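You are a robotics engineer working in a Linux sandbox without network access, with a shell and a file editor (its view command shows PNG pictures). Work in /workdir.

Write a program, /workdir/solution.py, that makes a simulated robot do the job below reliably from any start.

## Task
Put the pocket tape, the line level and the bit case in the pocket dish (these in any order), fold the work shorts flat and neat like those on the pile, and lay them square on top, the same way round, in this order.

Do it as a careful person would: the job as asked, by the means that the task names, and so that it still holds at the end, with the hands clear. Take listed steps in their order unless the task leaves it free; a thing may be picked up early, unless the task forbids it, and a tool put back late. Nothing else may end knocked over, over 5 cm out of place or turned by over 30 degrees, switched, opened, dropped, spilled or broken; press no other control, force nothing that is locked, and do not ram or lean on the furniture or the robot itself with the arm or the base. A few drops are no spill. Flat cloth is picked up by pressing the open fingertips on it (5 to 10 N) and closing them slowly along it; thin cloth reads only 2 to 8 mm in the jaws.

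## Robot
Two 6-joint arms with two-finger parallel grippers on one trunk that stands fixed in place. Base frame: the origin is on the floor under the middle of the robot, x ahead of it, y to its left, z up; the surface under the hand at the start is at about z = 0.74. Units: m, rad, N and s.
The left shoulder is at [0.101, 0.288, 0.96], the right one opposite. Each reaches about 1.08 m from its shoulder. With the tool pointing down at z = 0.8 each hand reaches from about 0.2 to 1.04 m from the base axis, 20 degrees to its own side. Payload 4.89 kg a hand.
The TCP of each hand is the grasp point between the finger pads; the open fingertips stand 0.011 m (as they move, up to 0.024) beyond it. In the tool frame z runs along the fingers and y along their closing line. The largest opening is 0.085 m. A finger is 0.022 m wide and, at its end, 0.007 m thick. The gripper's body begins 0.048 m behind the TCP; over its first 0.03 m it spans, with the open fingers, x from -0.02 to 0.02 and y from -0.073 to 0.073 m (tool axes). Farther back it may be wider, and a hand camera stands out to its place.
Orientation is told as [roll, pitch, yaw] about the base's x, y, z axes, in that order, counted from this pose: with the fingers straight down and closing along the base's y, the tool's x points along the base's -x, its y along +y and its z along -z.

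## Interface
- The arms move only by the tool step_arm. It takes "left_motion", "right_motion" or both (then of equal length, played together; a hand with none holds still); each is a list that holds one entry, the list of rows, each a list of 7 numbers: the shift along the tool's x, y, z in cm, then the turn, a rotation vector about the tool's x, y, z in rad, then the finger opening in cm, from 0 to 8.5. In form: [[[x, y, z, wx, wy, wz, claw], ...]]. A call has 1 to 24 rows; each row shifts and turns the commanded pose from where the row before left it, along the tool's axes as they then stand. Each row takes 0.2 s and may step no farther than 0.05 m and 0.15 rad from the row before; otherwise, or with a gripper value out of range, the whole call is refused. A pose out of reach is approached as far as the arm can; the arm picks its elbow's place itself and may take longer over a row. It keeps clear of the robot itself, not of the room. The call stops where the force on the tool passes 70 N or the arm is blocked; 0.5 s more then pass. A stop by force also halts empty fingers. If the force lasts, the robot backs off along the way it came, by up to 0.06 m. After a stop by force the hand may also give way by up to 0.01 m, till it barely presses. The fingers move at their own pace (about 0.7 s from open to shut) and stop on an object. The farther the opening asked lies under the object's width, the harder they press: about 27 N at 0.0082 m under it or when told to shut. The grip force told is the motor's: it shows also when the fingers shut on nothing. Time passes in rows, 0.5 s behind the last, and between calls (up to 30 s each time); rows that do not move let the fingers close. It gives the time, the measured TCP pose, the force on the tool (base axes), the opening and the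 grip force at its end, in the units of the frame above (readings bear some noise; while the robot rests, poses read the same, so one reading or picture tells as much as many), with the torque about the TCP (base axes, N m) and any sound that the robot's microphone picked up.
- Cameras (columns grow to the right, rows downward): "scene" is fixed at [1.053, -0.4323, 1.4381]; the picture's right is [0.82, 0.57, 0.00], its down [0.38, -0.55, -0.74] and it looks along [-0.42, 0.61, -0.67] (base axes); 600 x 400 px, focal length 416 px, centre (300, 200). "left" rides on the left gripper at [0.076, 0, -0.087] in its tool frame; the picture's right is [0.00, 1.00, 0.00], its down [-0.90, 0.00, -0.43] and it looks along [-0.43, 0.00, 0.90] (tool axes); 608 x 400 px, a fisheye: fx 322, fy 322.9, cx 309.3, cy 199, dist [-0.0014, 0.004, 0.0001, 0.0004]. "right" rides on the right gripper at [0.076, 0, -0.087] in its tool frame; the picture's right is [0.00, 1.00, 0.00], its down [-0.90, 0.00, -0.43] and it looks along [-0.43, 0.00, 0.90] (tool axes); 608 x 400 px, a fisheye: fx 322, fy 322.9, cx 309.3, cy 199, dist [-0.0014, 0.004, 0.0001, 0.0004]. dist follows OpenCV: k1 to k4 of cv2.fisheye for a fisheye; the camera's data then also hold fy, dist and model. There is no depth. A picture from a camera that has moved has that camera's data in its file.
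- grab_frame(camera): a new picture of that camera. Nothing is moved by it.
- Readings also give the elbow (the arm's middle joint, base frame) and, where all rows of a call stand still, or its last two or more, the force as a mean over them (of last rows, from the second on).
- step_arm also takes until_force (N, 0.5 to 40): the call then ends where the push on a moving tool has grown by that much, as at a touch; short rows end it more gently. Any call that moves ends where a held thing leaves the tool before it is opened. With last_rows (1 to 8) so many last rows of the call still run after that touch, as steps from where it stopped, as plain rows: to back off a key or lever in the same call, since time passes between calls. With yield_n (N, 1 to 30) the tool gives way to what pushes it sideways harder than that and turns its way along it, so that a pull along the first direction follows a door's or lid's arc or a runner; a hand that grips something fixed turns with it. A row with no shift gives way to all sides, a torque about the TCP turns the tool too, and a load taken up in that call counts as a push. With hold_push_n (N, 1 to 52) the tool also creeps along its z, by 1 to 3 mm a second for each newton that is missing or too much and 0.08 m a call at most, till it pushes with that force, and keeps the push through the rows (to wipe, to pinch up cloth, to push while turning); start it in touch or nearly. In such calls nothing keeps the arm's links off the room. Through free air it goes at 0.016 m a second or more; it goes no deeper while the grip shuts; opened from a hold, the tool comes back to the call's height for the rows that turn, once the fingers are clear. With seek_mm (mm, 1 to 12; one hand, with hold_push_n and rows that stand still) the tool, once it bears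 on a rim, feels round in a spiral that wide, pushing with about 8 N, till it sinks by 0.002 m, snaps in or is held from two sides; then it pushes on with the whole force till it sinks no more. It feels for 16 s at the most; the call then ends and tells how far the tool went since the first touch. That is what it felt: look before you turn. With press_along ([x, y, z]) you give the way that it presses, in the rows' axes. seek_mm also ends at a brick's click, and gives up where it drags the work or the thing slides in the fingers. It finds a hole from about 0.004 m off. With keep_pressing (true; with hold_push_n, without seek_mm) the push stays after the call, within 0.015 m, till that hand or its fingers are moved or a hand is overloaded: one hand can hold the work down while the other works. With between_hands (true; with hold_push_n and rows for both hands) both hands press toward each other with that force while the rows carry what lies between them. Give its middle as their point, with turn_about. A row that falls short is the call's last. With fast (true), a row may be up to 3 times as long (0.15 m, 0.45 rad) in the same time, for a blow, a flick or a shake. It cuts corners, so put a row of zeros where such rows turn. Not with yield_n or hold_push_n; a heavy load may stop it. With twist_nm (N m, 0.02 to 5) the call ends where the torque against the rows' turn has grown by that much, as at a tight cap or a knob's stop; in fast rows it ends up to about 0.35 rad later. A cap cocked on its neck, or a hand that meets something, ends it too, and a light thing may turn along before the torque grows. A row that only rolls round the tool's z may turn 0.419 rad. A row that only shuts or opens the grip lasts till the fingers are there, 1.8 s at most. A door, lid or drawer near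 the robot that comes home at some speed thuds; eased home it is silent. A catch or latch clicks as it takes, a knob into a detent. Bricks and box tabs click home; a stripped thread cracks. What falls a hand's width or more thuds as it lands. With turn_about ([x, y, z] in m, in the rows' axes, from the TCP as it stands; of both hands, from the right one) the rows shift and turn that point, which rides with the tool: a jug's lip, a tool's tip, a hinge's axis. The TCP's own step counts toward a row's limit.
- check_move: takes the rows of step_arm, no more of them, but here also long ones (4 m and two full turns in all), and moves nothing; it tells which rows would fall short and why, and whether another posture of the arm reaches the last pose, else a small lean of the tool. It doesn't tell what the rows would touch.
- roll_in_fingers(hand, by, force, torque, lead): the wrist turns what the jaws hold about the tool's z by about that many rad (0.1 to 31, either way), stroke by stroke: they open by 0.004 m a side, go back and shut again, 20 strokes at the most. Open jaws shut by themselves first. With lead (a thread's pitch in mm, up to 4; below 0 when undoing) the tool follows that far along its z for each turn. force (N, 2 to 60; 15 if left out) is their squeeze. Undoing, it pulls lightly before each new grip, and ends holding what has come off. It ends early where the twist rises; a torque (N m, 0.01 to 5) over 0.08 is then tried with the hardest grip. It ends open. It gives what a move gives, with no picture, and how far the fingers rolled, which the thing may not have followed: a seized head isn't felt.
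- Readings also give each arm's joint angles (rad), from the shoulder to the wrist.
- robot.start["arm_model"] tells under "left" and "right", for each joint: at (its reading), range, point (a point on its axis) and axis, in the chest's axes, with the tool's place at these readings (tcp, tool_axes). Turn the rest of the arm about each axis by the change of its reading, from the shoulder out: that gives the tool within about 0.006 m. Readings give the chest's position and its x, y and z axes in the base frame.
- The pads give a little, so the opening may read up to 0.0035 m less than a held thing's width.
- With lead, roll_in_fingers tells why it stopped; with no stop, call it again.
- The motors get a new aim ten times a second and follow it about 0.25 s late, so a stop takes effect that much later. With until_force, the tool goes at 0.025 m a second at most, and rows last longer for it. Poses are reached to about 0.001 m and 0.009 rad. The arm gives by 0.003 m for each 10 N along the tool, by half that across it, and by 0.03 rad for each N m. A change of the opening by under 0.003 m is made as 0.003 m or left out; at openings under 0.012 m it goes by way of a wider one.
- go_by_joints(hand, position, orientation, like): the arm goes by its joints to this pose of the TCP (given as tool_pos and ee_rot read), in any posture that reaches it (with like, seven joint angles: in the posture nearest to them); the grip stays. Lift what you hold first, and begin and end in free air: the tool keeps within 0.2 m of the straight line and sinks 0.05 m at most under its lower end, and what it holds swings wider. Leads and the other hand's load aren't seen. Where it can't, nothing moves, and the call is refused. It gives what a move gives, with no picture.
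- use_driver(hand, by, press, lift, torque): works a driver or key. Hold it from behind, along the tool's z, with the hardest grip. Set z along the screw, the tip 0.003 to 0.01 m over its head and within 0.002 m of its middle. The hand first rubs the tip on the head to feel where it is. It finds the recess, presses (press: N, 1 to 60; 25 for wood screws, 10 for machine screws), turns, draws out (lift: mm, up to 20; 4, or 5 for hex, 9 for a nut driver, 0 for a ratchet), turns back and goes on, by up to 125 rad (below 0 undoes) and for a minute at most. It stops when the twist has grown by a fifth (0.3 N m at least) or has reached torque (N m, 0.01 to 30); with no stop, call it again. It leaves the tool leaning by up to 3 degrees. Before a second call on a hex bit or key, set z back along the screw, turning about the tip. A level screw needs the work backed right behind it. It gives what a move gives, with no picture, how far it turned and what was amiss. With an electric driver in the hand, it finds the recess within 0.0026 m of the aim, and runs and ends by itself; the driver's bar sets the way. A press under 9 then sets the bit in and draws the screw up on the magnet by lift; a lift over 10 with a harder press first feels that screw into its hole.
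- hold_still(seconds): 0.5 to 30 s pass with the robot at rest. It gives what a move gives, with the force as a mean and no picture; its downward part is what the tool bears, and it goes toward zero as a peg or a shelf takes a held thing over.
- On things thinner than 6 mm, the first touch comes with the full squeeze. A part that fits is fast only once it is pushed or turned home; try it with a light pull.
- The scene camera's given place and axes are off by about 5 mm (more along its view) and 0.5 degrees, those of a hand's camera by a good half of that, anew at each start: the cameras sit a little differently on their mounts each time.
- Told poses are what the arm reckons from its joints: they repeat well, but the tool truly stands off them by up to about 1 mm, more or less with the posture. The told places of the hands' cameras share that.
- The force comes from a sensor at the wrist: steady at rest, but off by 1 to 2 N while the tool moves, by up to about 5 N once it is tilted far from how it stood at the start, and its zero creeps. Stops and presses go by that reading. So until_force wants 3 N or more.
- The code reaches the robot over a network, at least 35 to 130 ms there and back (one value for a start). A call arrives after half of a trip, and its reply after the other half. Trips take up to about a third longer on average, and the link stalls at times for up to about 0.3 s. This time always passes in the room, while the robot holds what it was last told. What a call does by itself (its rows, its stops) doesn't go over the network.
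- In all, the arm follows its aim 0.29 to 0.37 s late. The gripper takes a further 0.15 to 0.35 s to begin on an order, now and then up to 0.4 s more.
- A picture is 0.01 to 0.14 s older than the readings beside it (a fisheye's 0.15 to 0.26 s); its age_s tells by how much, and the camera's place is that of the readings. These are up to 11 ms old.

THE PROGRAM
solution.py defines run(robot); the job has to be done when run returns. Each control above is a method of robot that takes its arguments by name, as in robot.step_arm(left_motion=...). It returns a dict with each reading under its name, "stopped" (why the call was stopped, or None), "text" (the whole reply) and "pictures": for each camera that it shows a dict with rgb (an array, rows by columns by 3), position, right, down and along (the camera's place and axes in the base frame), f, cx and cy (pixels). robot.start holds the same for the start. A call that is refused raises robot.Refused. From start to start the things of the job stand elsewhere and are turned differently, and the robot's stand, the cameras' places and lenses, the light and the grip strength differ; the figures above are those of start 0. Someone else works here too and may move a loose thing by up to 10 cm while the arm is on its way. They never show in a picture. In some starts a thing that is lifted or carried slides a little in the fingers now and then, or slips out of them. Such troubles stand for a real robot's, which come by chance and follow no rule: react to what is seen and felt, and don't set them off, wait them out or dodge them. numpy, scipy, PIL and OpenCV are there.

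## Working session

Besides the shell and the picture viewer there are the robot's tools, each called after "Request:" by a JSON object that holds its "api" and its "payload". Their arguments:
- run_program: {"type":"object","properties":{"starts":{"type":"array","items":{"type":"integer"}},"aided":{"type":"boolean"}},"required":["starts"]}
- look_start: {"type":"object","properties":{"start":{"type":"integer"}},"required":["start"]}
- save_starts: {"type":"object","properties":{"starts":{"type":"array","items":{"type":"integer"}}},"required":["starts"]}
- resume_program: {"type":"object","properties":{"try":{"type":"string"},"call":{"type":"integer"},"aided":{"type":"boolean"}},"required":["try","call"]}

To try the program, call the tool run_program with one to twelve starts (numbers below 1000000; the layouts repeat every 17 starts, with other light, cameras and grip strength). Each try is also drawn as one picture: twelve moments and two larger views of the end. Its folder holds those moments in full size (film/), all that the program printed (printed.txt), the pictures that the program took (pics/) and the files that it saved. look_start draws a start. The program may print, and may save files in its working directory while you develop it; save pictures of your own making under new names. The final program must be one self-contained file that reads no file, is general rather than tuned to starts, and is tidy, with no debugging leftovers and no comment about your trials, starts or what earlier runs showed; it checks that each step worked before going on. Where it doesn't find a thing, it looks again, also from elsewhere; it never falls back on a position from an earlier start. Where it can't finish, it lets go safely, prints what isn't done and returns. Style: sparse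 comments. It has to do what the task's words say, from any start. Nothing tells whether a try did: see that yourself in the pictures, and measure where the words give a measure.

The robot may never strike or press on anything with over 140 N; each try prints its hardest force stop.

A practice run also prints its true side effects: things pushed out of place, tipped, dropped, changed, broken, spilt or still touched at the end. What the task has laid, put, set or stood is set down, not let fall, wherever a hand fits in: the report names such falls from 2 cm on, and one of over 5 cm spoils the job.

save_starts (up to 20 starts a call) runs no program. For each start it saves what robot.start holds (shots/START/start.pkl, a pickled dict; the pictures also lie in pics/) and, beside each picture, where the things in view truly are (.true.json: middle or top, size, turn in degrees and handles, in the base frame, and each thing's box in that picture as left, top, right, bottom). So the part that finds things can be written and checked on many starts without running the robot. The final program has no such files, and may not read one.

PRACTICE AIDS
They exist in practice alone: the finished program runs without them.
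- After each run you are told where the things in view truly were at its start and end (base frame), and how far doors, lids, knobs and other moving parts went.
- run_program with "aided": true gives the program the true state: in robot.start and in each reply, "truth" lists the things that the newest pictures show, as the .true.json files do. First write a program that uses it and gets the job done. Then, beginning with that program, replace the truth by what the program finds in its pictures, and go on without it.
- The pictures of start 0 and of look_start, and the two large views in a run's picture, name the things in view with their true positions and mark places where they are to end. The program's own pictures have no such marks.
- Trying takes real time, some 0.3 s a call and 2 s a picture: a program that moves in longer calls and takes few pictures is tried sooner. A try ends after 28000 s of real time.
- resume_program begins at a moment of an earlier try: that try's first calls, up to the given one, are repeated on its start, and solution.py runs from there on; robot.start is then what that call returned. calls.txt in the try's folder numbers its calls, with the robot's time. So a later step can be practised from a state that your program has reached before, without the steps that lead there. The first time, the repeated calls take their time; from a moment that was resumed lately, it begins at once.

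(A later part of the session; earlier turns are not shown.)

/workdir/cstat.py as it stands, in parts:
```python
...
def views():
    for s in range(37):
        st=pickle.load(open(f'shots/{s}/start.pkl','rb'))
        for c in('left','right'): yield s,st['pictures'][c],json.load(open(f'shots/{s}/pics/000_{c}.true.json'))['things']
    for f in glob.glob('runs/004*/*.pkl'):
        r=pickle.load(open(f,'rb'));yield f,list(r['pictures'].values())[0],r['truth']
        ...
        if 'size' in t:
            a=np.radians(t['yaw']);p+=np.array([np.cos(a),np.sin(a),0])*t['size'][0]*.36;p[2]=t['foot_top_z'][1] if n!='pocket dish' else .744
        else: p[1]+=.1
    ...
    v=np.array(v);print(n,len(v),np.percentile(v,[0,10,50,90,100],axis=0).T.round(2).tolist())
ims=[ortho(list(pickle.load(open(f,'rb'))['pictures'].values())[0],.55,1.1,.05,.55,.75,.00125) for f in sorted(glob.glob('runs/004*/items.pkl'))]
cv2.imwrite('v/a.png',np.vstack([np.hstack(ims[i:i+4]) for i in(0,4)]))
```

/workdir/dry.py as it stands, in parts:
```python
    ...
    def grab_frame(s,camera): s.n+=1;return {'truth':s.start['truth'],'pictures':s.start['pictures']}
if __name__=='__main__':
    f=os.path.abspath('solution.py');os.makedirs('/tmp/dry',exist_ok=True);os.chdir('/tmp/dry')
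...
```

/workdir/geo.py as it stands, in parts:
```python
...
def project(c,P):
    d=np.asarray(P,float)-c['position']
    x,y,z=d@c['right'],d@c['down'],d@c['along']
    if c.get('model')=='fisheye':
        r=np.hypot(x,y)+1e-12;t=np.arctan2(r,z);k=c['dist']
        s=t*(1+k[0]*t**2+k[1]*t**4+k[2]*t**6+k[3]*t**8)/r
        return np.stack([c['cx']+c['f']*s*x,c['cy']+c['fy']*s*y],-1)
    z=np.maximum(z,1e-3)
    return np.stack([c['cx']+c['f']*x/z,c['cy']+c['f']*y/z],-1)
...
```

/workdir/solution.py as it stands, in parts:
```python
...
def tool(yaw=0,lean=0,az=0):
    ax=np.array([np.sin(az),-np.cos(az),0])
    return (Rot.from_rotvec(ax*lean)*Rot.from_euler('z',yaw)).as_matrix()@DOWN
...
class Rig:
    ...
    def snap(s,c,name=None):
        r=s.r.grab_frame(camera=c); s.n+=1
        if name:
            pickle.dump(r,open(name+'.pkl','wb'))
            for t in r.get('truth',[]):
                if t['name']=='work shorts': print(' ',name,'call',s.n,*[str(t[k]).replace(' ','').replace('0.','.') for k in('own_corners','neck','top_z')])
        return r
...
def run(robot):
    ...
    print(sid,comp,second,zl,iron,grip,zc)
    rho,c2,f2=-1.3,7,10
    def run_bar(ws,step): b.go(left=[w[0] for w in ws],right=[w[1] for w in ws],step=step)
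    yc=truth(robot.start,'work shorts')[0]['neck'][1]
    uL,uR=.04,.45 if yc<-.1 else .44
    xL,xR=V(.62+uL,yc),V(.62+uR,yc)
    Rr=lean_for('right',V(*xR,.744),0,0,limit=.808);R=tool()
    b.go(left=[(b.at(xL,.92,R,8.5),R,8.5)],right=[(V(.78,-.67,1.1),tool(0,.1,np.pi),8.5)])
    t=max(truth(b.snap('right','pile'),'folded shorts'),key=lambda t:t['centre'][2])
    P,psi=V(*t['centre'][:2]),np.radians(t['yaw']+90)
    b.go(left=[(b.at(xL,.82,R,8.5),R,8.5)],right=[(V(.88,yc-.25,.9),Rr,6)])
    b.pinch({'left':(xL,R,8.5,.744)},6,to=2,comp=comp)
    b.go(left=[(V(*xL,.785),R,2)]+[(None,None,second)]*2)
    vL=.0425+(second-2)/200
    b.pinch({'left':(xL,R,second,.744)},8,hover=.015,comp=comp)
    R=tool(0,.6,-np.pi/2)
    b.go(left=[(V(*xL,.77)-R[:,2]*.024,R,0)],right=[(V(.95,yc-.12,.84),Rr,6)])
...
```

```bash
cd /workdir && mkdir -p src
cat > src/1_head.py <<'E'
"""Puts the pocket things in the dish, folds the work shorts and lays them on the pile."""
from collections import namedtuple

import cv2
import numpy as np
from scipy.ndimage import binary_fill_holes, map_coordinates
from scipy.optimize import minimize
from scipy.spatial.transform import Rotation

HANDS = ('left', 'right')
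TABLE = 0.74
PILE_TOP = TABLE + 0.032
DISH_FLOOR = TABLE + 0.004
DOWN = np.diag([-1.0, 1.0, -1.0])
UP = np.array([0.0, 0.0, 1.0])


class Failed(Exception):
    """A step can't be finished."""


def vec(*values):
    return np.array(values, float)


def unit(angle):
    return np.array([np.cos(angle), np.sin(angle)])


def bearing(v):
    return np.arctan2(v[1], v[0])


def turned(points, angle):
    c, s = np.cos(angle), np.sin(angle)
    return np.asarray(points, float) @ np.array([[c, s], [-s, c]])


def wrap(angle, period=2 * np.pi):
    return (angle + period / 2) % period - period / 2


class Place(namedtuple('Place', 'xy angle score', defaults=[1.0])):
    """Where a thing lies on the table, and how well it was seen."""

    def at(self, *local):
        return self.xy + turned(local, self.angle)

    def local(self, xy):
        return turned(xy - self.xy, -self.angle)


def box(length, width, chamfer):
    a, b, c = length / 2, width / 2, chamfer
    side = np.array([(a - c, -b), (a, c - b), (a, b - c), (a - c, b)])
    return np.vstack([side, -side])


# Outlines run counterclockwise. The shorts' x runs from the hem to the waist.
Shape = namedtuple('Shape', 'colour outline heights grain period')
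SEAM = np.array([(0.188, 0.0), (0.178, 0.011), (0.16, 0.018), (0.0, 0.034), (0.0, 0.316), (0.168, 0.3),
                 (0.188, 0.283), (0.23, 0.28), (0.28, 0.269), (0.33, 0.251), (0.38, 0.229), (0.437, 0.197),
                 (0.478, 0.197)])
STACK = np.array([(-0.134, 0.156), (-0.136, -0.118), (-0.104, -0.135), (0.046, -0.151), (0.06, -0.135),
                  (0.06, -0.059), (0.093, -0.044), (0.131, -0.044), (0.134, 0.156)])
OPEN = Shape('cloth', np.vstack([SEAM * (1, -1), SEAM[:0:-1]]), (0.004, 0.008), 0.008, 2 * np.pi)
HALF = Shape('cloth', np.vstack([SEAM * (1, -1), (0.478, 0.0)]), (0.006, 0.018), 0.008, 2 * np.pi)
FOLDED = Shape('cloth', STACK, (0.008, 0.024), 0.008, 2 * np.pi)
PILE = Shape('cloth', STACK, (0.008, 0.028), 0.008, 2 * np.pi)
DISH = Shape('red', box(0.17, 0.12, 0.008), (0.002, 0.03), 0.004, np.pi)

Item = namedtuple('Item', 'shape length width slot')
ITEMS = {
    'pocket tape': Item(Shape('yellow', box(0.051, 0.048, 0.009), (0.004, 0.022), 0.003, np.pi / 2),
                        0.053, 0.053, (0.04, 0.0)),
    'line level': Item(Shape('orange', box(0.075, 0.016, 0.001), (0.002, 0.018), 0.003, np.pi),
                       0.075, 0.016, (-0.033, 0.024)),
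    'bit case': Item(Shape('blue', box(0.052, 0.03, 0.001), (0.002, 0.018), 0.003, np.pi),
                     0.052, 0.03, (-0.036, -0.021)),
}

# Hue range in degrees and least saturation, with the table taken as white.
COLOURS = {'cloth': (22, 52, 0.11), 'yellow': (33, 62, 0.24), 'orange': (14, 31, 0.3),
           'red': (-15, 14, 0.3), 'blue': (-170, -120, 0.17)}
E
cat > src/2_sight.py <<'E'


def rim(outline, spacing):
    """Evenly spaced points on an outline, and their outward normals."""
    sides = np.roll(outline, -1, 0) - outline
    lengths = np.linalg.norm(sides, axis=1)
    ends = np.cumsum(lengths)
    way = np.arange(spacing / 2, ends[-1], spacing)
    k = np.searchsorted(ends, way)
    along = sides[k] / lengths[k, None]
    return outline[k] + along * (way - ends[k] + lengths[k])[:, None], along[:, ::-1] * (1, -1)


def grid(middle, radius, cell):
    steps = np.arange(-round(radius / cell), round(radius / cell) + 1) * cell
    return np.stack(np.meshgrid(steps, steps, indexing='ij'), -1) + middle


class Sight:
    """A hand camera's picture, sorted by colour."""

    def __init__(self, camera):
        self.camera = camera
        rgb = cv2.GaussianBlur(camera['rgb'].astype(np.float32), (0, 0), 0.8) + 1
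        below = self.sample(rgb, grid(vec(*camera['position'][:2]) + (0.15, 0), 0.35, 0.01), TABLE).reshape(-1, 3)
        lightness = below.min(1)
        white = np.median(below[lightness >= np.percentile(lightness[lightness > 0], 85)], 0)
        hue, self.saturation, value = cv2.split(cv2.cvtColor(rgb / white, cv2.COLOR_RGB2HSV))
        self.hue = wrap(hue, 360)
        dark = (value < 0.33) & (self.saturation < 0.45)
        fingers = cv2.morphologyEx(dark.astype(np.uint8), cv2.MORPH_OPEN, np.ones((5, 5)))
        _, parts = cv2.connectedComponents(cv2.morphologyEx(fingers, cv2.MORPH_CLOSE, np.ones((13, 13))))
        own = np.isin(parts, parts[-1][parts[-1] > 0])
        self.hidden = cv2.dilate(own.astype(np.uint8), np.ones((9, 9))) > 0
        self.dark = value < 0.15

    def sample(self, image, xy, z):
        """The image's values at these places; 0 where they lie outside of it."""
        c = self.camera
        ray = np.concatenate([xy, np.full(xy.shape[:-1] + (1,), z)], -1) - c['position']
        x, y = ray @ c['right'], ray @ c['down']
        r = np.hypot(x, y) + 1e-9
        t = np.arctan2(r, ray @ c['along'])
        scale = t * np.polyval([*c['dist'][::-1], 1], t * t) / r
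        u, v = c['cx'] + c['f'] * scale * x, c['cy'] + c['fy'] * scale * y
        return cv2.remap(image.astype(np.float32), u.astype(np.float32), v.astype(np.float32), cv2.INTER_LINEAR)

    def mask(self, colour):
        low, high, least = COLOURS[colour]
        return (self.hue > low) & (self.hue < high) & (self.saturation > least) & ~self.dark & ~self.hidden

    def footprint(self, colour, xy, levels):
        """+1 where a thing of that colour stands, -1 where none does, 0 where it can't be told."""
        mask = self.mask(colour)
        if colour == 'orange':
            reach = cv2.morphologyEx(mask.astype(np.uint8), cv2.MORPH_CLOSE, np.ones((25, 25)))
            mask |= (reach > 0) & (self.hue > 30) & (self.hue < 90) & (self.saturation > 0.25)
        if colour != 'cloth':
            mask = binary_fill_holes(mask)
        evidence = np.where(mask, 1.0, np.where(self.hidden, 0.0, -1.0))
        return np.minimum(*(self.sample(evidence, xy, z) for z in levels))

    def find(self, shape, near, radius, angle=None, spread=0.25, floor=TABLE):
        """The best place for the shape's outline within radius of near (and spread of angle)."""
        cell = shape.grain / 2
        size = np.linalg.norm(shape.outline, axis=1).max()
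        places = grid(near, radius + size + 8 * cell, cell)
        plan = self.footprint(shape.colour, places, floor + vec(*shape.heights))
        plan = cv2.GaussianBlur(plan, (0, 0), 1.2)
        points, normals = rim(shape.outline, shape.grain)
        signs = np.repeat([1.0, -1.0], len(points))

        def probes(gap):
            return np.vstack([points - normals * gap, points + normals * gap])

        step = min(0.2, 2 * shape.grain / size)
        angles = np.arange(-0.5, 0.5, step / shape.period) * shape.period
        if angle is not None:
            angles = angle + np.arange(-round(spread / step), round(spread / step) + 1) * step
        half = int(size / cell) + 5
        best = (-np.inf,)
        for a in angles:
            kernel = np.zeros((2 * half + 1,) * 2, np.float32)
            np.add.at(kernel, tuple(np.rint(turned(probes(3 * cell), a) / cell + half).astype(int).T), signs)
            _, score, _, (j, i) = cv2.minMaxLoc(cv2.matchTemplate(plan, kernel, cv2.TM_CCORR))
            best = max(best, (score, *places[i + half, j + half], a))

        def read(pose, gap):
            where = (turned(probes(gap), pose[2]) + pose[:2] - places[0, 0]) / cell
            return map_coordinates(plan, where.T, order=1)

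        start = vec(*best[1:])
        simplex = start + np.vstack([np.zeros(3), np.diag([cell, cell, step / 2])])
        pose = minimize(lambda p: -signs @ (read(p, cell) + read(p, 2 * cell)), start, method='Nelder-Mead',
                        options={'initial_simplex': simplex, 'xatol': 1e-4, 'fatol': 0.01}).x
        values = read(pose, 3 * cell)
        score = signs @ values / max(np.abs(values).sum(), 0.3 * len(values))
        return Place(pose[:2], pose[2], score)
E
cat > ptest.py <<'E'
import pickle,json,glob,time,sys
exec(open('src/1_head.py').read()+open('src/2_sight.py').read())
def load(f):
    r=pickle.load(open(f,'rb'));return list(r['pictures'].values())[0],r.get('truth',[])
def tr(T,n):
    L=[t for t in T if t['name']==n];return max(L,key=lambda t:t['centre'][2]) if L else None
def err(p,xy,a,per): return f"{(p.xy[0]-xy[0])*1e3:5.1f} {(p.xy[1]-xy[1])*1e3:5.1f} {np.degrees(wrap(p.angle-a,per)):5.1f} s{p.score:.2f}"
if __name__=='__main__':
  for f in sorted(glob.glob('runs/004*/items.pkl')):
    c,T=load(f);t0=time.time();s=Sight(c);o=[]
    for n,it in ITEMS.items():
        t=tr(T,n);o.append(err(s.find(it.shape,vec(.82,.3),.28),t['centre'],np.radians(t['yaw']),it.shape.period))
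    t=tr(T,'pocket dish');o.append(err(s.find(DISH,vec(.82,.3),.28),t['centre'],np.radians(t['yaw']+90),np.pi))
    print(f[9:15],*o,round(time.time()-t0,1),sep=' | ')
  for f in sorted(glob.glob('runs/004*/shorts.pkl')):
    c,T=load(f);t0=time.time();t=tr(T,'work shorts')
    print(f,err(Sight(c).find(OPEN,vec(.7,-.15),.25,0,.6),(.62,t['neck'][1]),0,6.283),round(time.time()-t0,1))
  for f in sorted(glob.glob('runs/00[49]*/pile.pkl')):
    c,T=load(f);t0=time.time();t=tr(T,'folded shorts')
    print(f,err(Sight(c).find(PILE,vec(.8,-.67),.25),t['centre'],np.radians(t['yaw']+90),6.283),round(time.time()-t0,1))
  for f in sorted(glob.glob('runs/00[89]*/half.pkl')):
    c,T=load(f);t=tr(T,'work shorts');p=Sight(c).find(HALF,vec(.82,.1),.12,-1.35,.4)
    print(f,p.xy.round(3),round(p.angle,3),round(p.score,2),p.local(np.array(t['own_corners']+[t['neck']])[:,:2]).round(3).tolist())
  for f in sorted(glob.glob('runs/008*/folded.pkl')):
    c,T=load(f);t=tr(T,'work shorts');p=Sight(c).find(FOLDED,vec(.8,-.2),.12,.7,.4)
    print(f,p.xy.round(3),round(p.angle,3),round(p.score,2),p.local(np.array(t['own_corners']+[t['neck']])[:,:2]).round(3).tolist())
E
python3 ptest.py
```

```text
start0 |  -0.4  -4.2   0.5 s1.00 |   0.4  -5.5   0.3 s1.00 |   0.2  -5.3   0.3 s1.00 |   1.0  -4.0  -1.0 s1.00 | 0.3
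start2 |   0.7   6.0  -1.3 s1.00 |   0.0   2.8   0.4 s1.00 |   0.8   3.2   0.6 s1.00 |   0.1   3.8   0.2 s1.00 | 0.3
start3 |  -0.9  -2.7   1.4 s1.00 |  -3.9  -5.0  -0.6 s1.00 |  -2.7  -4.7   1.2 s1.00 |  -3.1  -3.4   0.4 s1.00 | 0.3
start4 |  -4.0  -1.2   0.5 s1.00 |  -4.8   1.8  -0.2 s1.00 |  -5.2   0.5  -0.8 s1.00 |  -2.7   0.9  -0.1 s1.00 | 0.4
start5 |   5.7  -3.1   1.2 s1.00 |   5.0  -2.6   0.3 s1.00 |   5.3  -2.8  -0.7 s1.00 |   5.8  -3.0   0.0 s1.00 | 0.4
start6 |   3.7  -0.1  -1.3 s0.93 |   3.5  -0.9   0.0 s1.00 |   2.7  -1.2   0.2 s1.00 |   3.9  -0.5  -0.2 s1.00 | 0.3
start7 |   4.2   2.1   2.2 s1.00 |   3.3   0.6  -0.3 s1.00 |   2.9   1.0   0.1 s1.00 |   2.6   0.4  -0.0 s1.00 | 0.3
start8 |   6.6  -3.9  -1.4 s1.00 |   2.4  -4.0  -0.4 s1.00 |   3.2  -2.7   0.4 s1.00 |  -0.2  -2.7  -0.1 s1.00 | 0.3
runs/004_start0/shorts.pkl   0.0   2.5   0.0 s1.00 0.3
runs/004_start2/shorts.pkl  -1.1   1.8   0.6 s1.00 0.2
runs/004_start3/shorts.pkl  -4.0  -1.6  -0.0 s1.00 0.3
runs/004_start4/shorts.pkl  -4.0  -1.7  -0.0 s0.99 0.3
runs/004_start5/shorts.pkl  -4.0   2.5  -0.0 s1.00 0.2
runs/004_start6/shorts.pkl   4.0  -0.6   0.0 s0.99 0.2
runs/004_start7/shorts.pkl   3.5   3.8  -0.1 s0.99 0.3
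runs/004_start8/shorts.pkl   0.0   1.1   0.0 s1.00 0.2
runs/004_start0/pile.pkl   0.3  -1.9  -0.9 s1.00 0.1
runs/004_start2/pile.pkl  -0.3   3.8   0.7 s1.00 0.1
runs/004_start3/pile.pkl  -3.0  -1.6  -0.1 s1.00 0.1
runs/004_start4/pile.pkl  -3.4  -1.1   0.3 s0.99 0.1
runs/004_start5/pile.pkl  -1.4   1.8  -0.6 s1.00 0.1
runs/004_start6/pile.pkl   4.9  -0.2   0.1 s1.00 0.1
runs/004_start7/pile.pkl   2.1   2.9   0.2 s0.99 0.1
runs/004_start8/pile.pkl   0.8   1.5   0.0 s1.00 0.1
runs/009_start1/pile.pkl  -0.7  -0.4  -0.5 s1.00 0.1
runs/009_start10/pile.pkl  -3.4  -7.6  -0.4 s1.00 0.1
runs/009_start26/pile.pkl  -2.6  -3.8  -0.5 s0.98 0.1
runs/009_start6/pile.pkl   5.9   0.9   0.1 s1.00 0.1
runs/009_start7/pile.pkl   3.3   3.7   0.1 s0.99 0.1
runs/009_start8/pile.pkl   0.4   2.3  -0.0 s1.00 0.1
runs/008_start1/half.pkl [0.911 0.027] -1.78 0.29 [[0.231, 0.007], [0.5, -0.187], [0.453, -0.024], [0.388, -0.077], [0.315, 0.093]]
runs/008_start10/half.pkl [0.853 0.091] -1.396 0.95 [[-0.009, -0.259], [-0.003, -0.31], [0.472, -0.186], [0.463, -0.172], [0.458, 0.007]]
runs/008_start26/half.pkl [0.912 0.084] -1.657 0.97 [[-0.006, -0.286], [-0.004, -0.304], [0.474, -0.181], [0.47, -0.17], [0.458, 0.012]]
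runs/008_start6/half.pkl [0.816 0.109] -1.384 0.25 [[0.25, -0.012], [0.489, -0.287], [0.511, -0.093], [0.43, -0.131], [0.391, 0.046]]
runs/008_start7/half.pkl [0.792 0.079] -1.109 0.77 [[0.001, -0.25], [0.005, -0.301], [0.469, -0.194], [0.459, -0.182], [0.457, -0.004]]
runs/008_start8/half.pkl [0.901 0.201] -1.609 0.88 [[-0.008, -0.239], [0.001, -0.309], [0.481, -0.192], [0.469, -0.175], [0.471, -0.004]]
runs/009_start1/half.pkl [0.86  0.158] -1.395 0.97 [[0.001, -0.3], [0.002, -0.309], [0.479, -0.187], [0.477, -0.178], [0.469, 0.006]]
runs/009_start10/half.pkl [0.854 0.103] -1.383 0.97 [[-0.004, -0.295], [-0.002, -0.307], [0.475, -0.181], [0.47, -0.171], [0.459, 0.011]]
runs/009_start26/half.pkl [0.851 0.103] -1.373 0.94 [[-0.005, -0.29], [-0.001, -0.302], [0.473, -0.183], [0.47, -0.175], [0.461, 0.008]]
runs/009_start6/half.pkl [0.865 0.156] -1.394 0.94 [[0.001, -0.306], [-0.002, -0.314], [0.475, -0.193], [0.474, -0.175], [0.463, 0.001]]
runs/009_start7/half.pkl [0.864 0.101] -1.376 0.75 [[-0.008, -0.31], [-0.007, -0.317], [0.471, -0.198], [0.468, -0.19], [0.46, -0.003]]
runs/009_start8/half.pkl [0.864 0.207] -1.408 0.98 [[-0.002, -0.29], [0.005, -0.307], [0.483, -0.185], [0.476, -0.178], [0.467, 0.007]]
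runs/008_start1/folded.pkl [ 0.841 -0.295] 0.833 0.41 [[0.125, -0.149], [-0.146, 0.151], [-0.096, 0.011], [-0.01, 0.052], [0.01, -0.136]]
runs/008_start10/folded.pkl [ 0.827 -0.253] 0.684 0.89 [[0.08, -0.114], [0.034, -0.152], [0.147, -0.04], [0.138, -0.024], [0.143, 0.154]]
runs/008_start26/folded.pkl [ 0.926 -0.301] 1.5 0.55 [[-0.078, 0.027], [-0.052, 0.091], [-0.057, -0.128], [-0.042, -0.129], [0.031, -0.072]]
runs/008_start6/folded.pkl [ 0.847 -0.3  ] 0.778 0.44 [[0.109, 0.068], [-0.15, 0.156], [-0.081, -0.063], [-0.056, 0.022], [0.101, -0.079]]
runs/008_start7/folded.pkl [ 0.833 -0.261] 0.697 0.76 [[0.056, -0.097], [-0.012, -0.134], [0.138, -0.042], [0.128, -0.026], [0.139, 0.152]]
runs/008_start8/folded.pkl [ 0.844 -0.134] 0.649 0.69 [[0.059, -0.096], [0.015, -0.151], [0.131, -0.048], [0.134, -0.009], [0.129, 0.137]]
```

```bash
cd /workdir && ls && cat src/1_head.py && cat src/2_sight.py
```

```text
cmp.py
cstat.py
dry.py
exp1.py
exp2.py
exp3.py
exp4.py
fit.py
geo.py
kin.py
lib0.py
lib1.py
mont.py
pics
ptest.py
runs
shots
show.py
solution.py
src
start0
t1.py
v
"""Puts the pocket things in the dish, folds the work shorts and lays them on the pile."""
from collections import namedtuple

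import cv2
import numpy as np
from scipy.ndimage import binary_fill_holes, map_coordinates
from scipy.optimize import minimize
from scipy.spatial.transform import Rotation

HANDS = ('left', 'right')
TABLE = 0.74
PILE_TOP = TABLE + 0.032
DISH_FLOOR = TABLE + 0.004
DOWN = np.diag([-1.0, 1.0, -1.0])
UP = np.array([0.0, 0.0, 1.0])


class Failed(Exception):
    """A step can't be finished."""


def vec(*values):
    return np.array(values, float)


def unit(angle):
    return np.array([np.cos(angle), np.sin(angle)])


def bearing(v):
    return np.arctan2(v[1], v[0])


def turned(points, angle):
    c, s = np.cos(angle), np.sin(angle)
    return np.asarray(points, float) @ np.array([[c, s], [-s, c]])


def wrap(angle, period=2 * np.pi):
    return (angle + period / 2) % period - period / 2


class Place(namedtuple('Place', 'xy angle score', defaults=[1.0])):
    """Where a thing lies on the table, and how well it was seen."""

    def at(self, *local):
        return self.xy + turned(local, self.angle)

    def local(self, xy):
        return turned(xy - self.xy, -self.angle)


def box(length, width, chamfer):
    a, b, c = length / 2, width / 2, chamfer
    side = np.array([(a - c, -b), (a, c - b), (a, b - c), (a - c, b)])
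    return np.vstack([side, -side])


# Outlines run counterclockwise. The shorts' x runs from the hem to the waist.
Shape = namedtuple('Shape', 'colour outline heights grain period')
SEAM = np.array([(0.188, 0.0), (0.178, 0.011), (0.16, 0.018), (0.0, 0.034), (0.0, 0.316), (0.168, 0.3),
                 (0.188, 0.283), (0.23, 0.28), (0.28, 0.269), (0.33, 0.251), (0.38, 0.229), (0.437, 0.197),
                 (0.478, 0.197)])
STACK = np.array([(-0.134, 0.156), (-0.136, -0.118), (-0.104, -0.135), (0.046, -0.151), (0.06, -0.135),
                  (0.06, -0.059), (0.093, -0.044), (0.131, -0.044), (0.134, 0.156)])
OPEN = Shape('cloth', np.vstack([SEAM * (1, -1), SEAM[:0:-1]]), (0.004, 0.008), 0.008, 2 * np.pi)
HALF = Shape('cloth', np.vstack([SEAM * (1, -1), (0.478, 0.0)]), (0.006, 0.018), 0.008, 2 * np.pi)
FOLDED = Shape('cloth', STACK, (0.008, 0.024), 0.008, 2 * np.pi)
PILE = Shape('cloth', STACK, (0.008, 0.028), 0.008, 2 * np.pi)
DISH = Shape('red', box(0.17, 0.12, 0.008), (0.002, 0.03), 0.004, np.pi)

Item = namedtuple('Item', 'shape length width slot')
ITEMS = {
    'pocket tape': Item(Shape('yellow', box(0.051, 0.048, 0.009), (0.004, 0.022), 0.003, np.pi / 2),
                        0.053, 0.053, (0.04, 0.0)),
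    'line level': Item(Shape('orange', box(0.075, 0.016, 0.001), (0.002, 0.018), 0.003, np.pi),
                       0.075, 0.016, (-0.033, 0.024)),
    'bit case': Item(Shape('blue', box(0.052, 0.03, 0.001), (0.002, 0.018), 0.003, np.pi),
                     0.052, 0.03, (-0.036, -0.021)),
}

# Hue range in degrees and least saturation, with the table taken as white.
COLOURS = {'cloth': (22, 52, 0.11), 'yellow': (33, 62, 0.24), 'orange': (14, 31, 0.3),
           'red': (-15, 14, 0.3), 'blue': (-170, -120, 0.17)}


def rim(outline, spacing):
    """Evenly spaced points on an outline, and their outward normals."""
    sides = np.roll(outline, -1, 0) - outline
    lengths = np.linalg.norm(sides, axis=1)
    ends = np.cumsum(lengths)
    way = np.arange(spacing / 2, ends[-1], spacing)
    k = np.searchsorted(ends, way)
    along = sides[k] / lengths[k, None]
    return outline[k] + along * (way - ends[k] + lengths[k])[:, None], along[:, ::-1] * (1, -1)


def grid(middle, radius, cell):
    steps = np.arange(-round(radius / cell), round(radius / cell) + 1) * cell
    return np.stack(np.meshgrid(steps, steps, indexing='ij'), -1) + middle


class Sight:
    """A hand camera's picture, sorted by colour."""

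    def __init__(self, camera):
        self.camera = camera
        rgb = cv2.GaussianBlur(camera['rgb'].astype(np.float32), (0, 0), 0.8) + 1
        below = self.sample(rgb, grid(vec(*camera['position'][:2]) + (0.15, 0), 0.35, 0.01), TABLE).reshape(-1, 3)
        lightness = below.min(1)
        white = np.median(below[lightness >= np.percentile(lightness[lightness > 0], 85)], 0)
        hue, self.saturation, value = cv2.split(cv2.cvtColor(rgb / white, cv2.COLOR_RGB2HSV))
        self.hue = wrap(hue, 360)
        dark = (value < 0.33) & (self.saturation < 0.45)
        fingers = cv2.morphologyEx(dark.astype(np.uint8), cv2.MORPH_OPEN, np.ones((5, 5)))
        _, parts = cv2.connectedComponents(cv2.morphologyEx(fingers, cv2.MORPH_CLOSE, np.ones((13, 13))))
        own = np.isin(parts, parts[-1][parts[-1] > 0])
        self.hidden = cv2.dilate(own.astype(np.uint8), np.ones((9, 9))) > 0
        self.dark = value < 0.15

    def sample(self, image, xy, z):
        """The image's values at these places; 0 where they lie outside of it."""
        c = self.camera
        ray = np.concatenate([xy, np.full(xy.shape[:-1] + (1,), z)], -1) - c['position']
        x, y = ray @ c['right'], ray @ c['down']
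        r = np.hypot(x, y) + 1e-9
        t = np.arctan2(r, ray @ c['along'])
        scale = t * np.polyval([*c['dist'][::-1], 1], t * t) / r
        u, v = c['cx'] + c['f'] * scale * x, c['cy'] + c['fy'] * scale * y
        return cv2.remap(image.astype(np.float32), u.astype(np.float32), v.astype(np.float32), cv2.INTER_LINEAR)

    def mask(self, colour):
        low, high, least = COLOURS[colour]
        return (self.hue > low) & (self.hue < high) & (self.saturation > least) & ~self.dark & ~self.hidden

    def footprint(self, colour, xy, levels):
        """+1 where a thing of that colour stands, -1 where none does, 0 where it can't be told."""
        mask = self.mask(colour)
        if colour == 'orange':
            reach = cv2.morphologyEx(mask.astype(np.uint8), cv2.MORPH_CLOSE, np.ones((25, 25)))
            mask |= (reach > 0) & (self.hue > 30) & (self.hue < 90) & (self.saturation > 0.25)
        if colour != 'cloth':
            mask = binary_fill_holes(mask)
        evidence = np.where(mask, 1.0, np.where(self.hidden, 0.0, -1.0))
        return np.minimum(*(self.sample(evidence, xy, z) for z in levels))

    def find(self, shape, near, radius, angle=None, spread=0.25, floor=TABLE):
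        """The best place for the shape's outline within radius of near (and spread of angle)."""
        cell = shape.grain / 2
        size = np.linalg.norm(shape.outline, axis=1).max()
        places = grid(near, radius + size + 8 * cell, cell)
        plan = self.footprint(shape.colour, places, floor + vec(*shape.heights))
        plan = cv2.GaussianBlur(plan, (0, 0), 1.2)
        points, normals = rim(shape.outline, shape.grain)
        signs = np.repeat([1.0, -1.0], len(points))

        def probes(gap):
            return np.vstack([points - normals * gap, points + normals * gap])

        step = min(0.2, 2 * shape.grain / size)
        angles = np.arange(-0.5, 0.5, step / shape.period) * shape.period
        if angle is not None:
            angles = angle + np.arange(-round(spread / step), round(spread / step) + 1) * step
        half = int(size / cell) + 5
        best = (-np.inf,)
        for a in angles:
            kernel = np.zeros((2 * half + 1,) * 2, np.float32)
            np.add.at(kernel, tuple(np.rint(turned(probes(3 * cell), a) / cell + half).astype(int).T), signs)
            _, score, _, (j, i) = cv2.minMaxLoc(cv2.matchTemplate(plan, kernel, cv2.TM_CCORR))
            best = max(best, (score, *places[i + half, j + half], a))

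        def read(pose, gap):
            where = (turned(probes(gap), pose[2]) + pose[:2] - places[0, 0]) / cell
            return map_coordinates(plan, where.T, order=1)

        start = vec(*best[1:])
        simplex = start + np.vstack([np.zeros(3), np.diag([cell, cell, step / 2])])
        pose = minimize(lambda p: -signs @ (read(p, cell) + read(p, 2 * cell)), start, method='Nelder-Mead',
                        options={'initial_simplex': simplex, 'xatol': 1e-4, 'fatol': 0.01}).x
        values = read(pose, 3 * cell)
        score = signs @ values / max(np.abs(values).sum(), 0.3 * len(values))
        return Place(pose[:2], pose[2], score)
```

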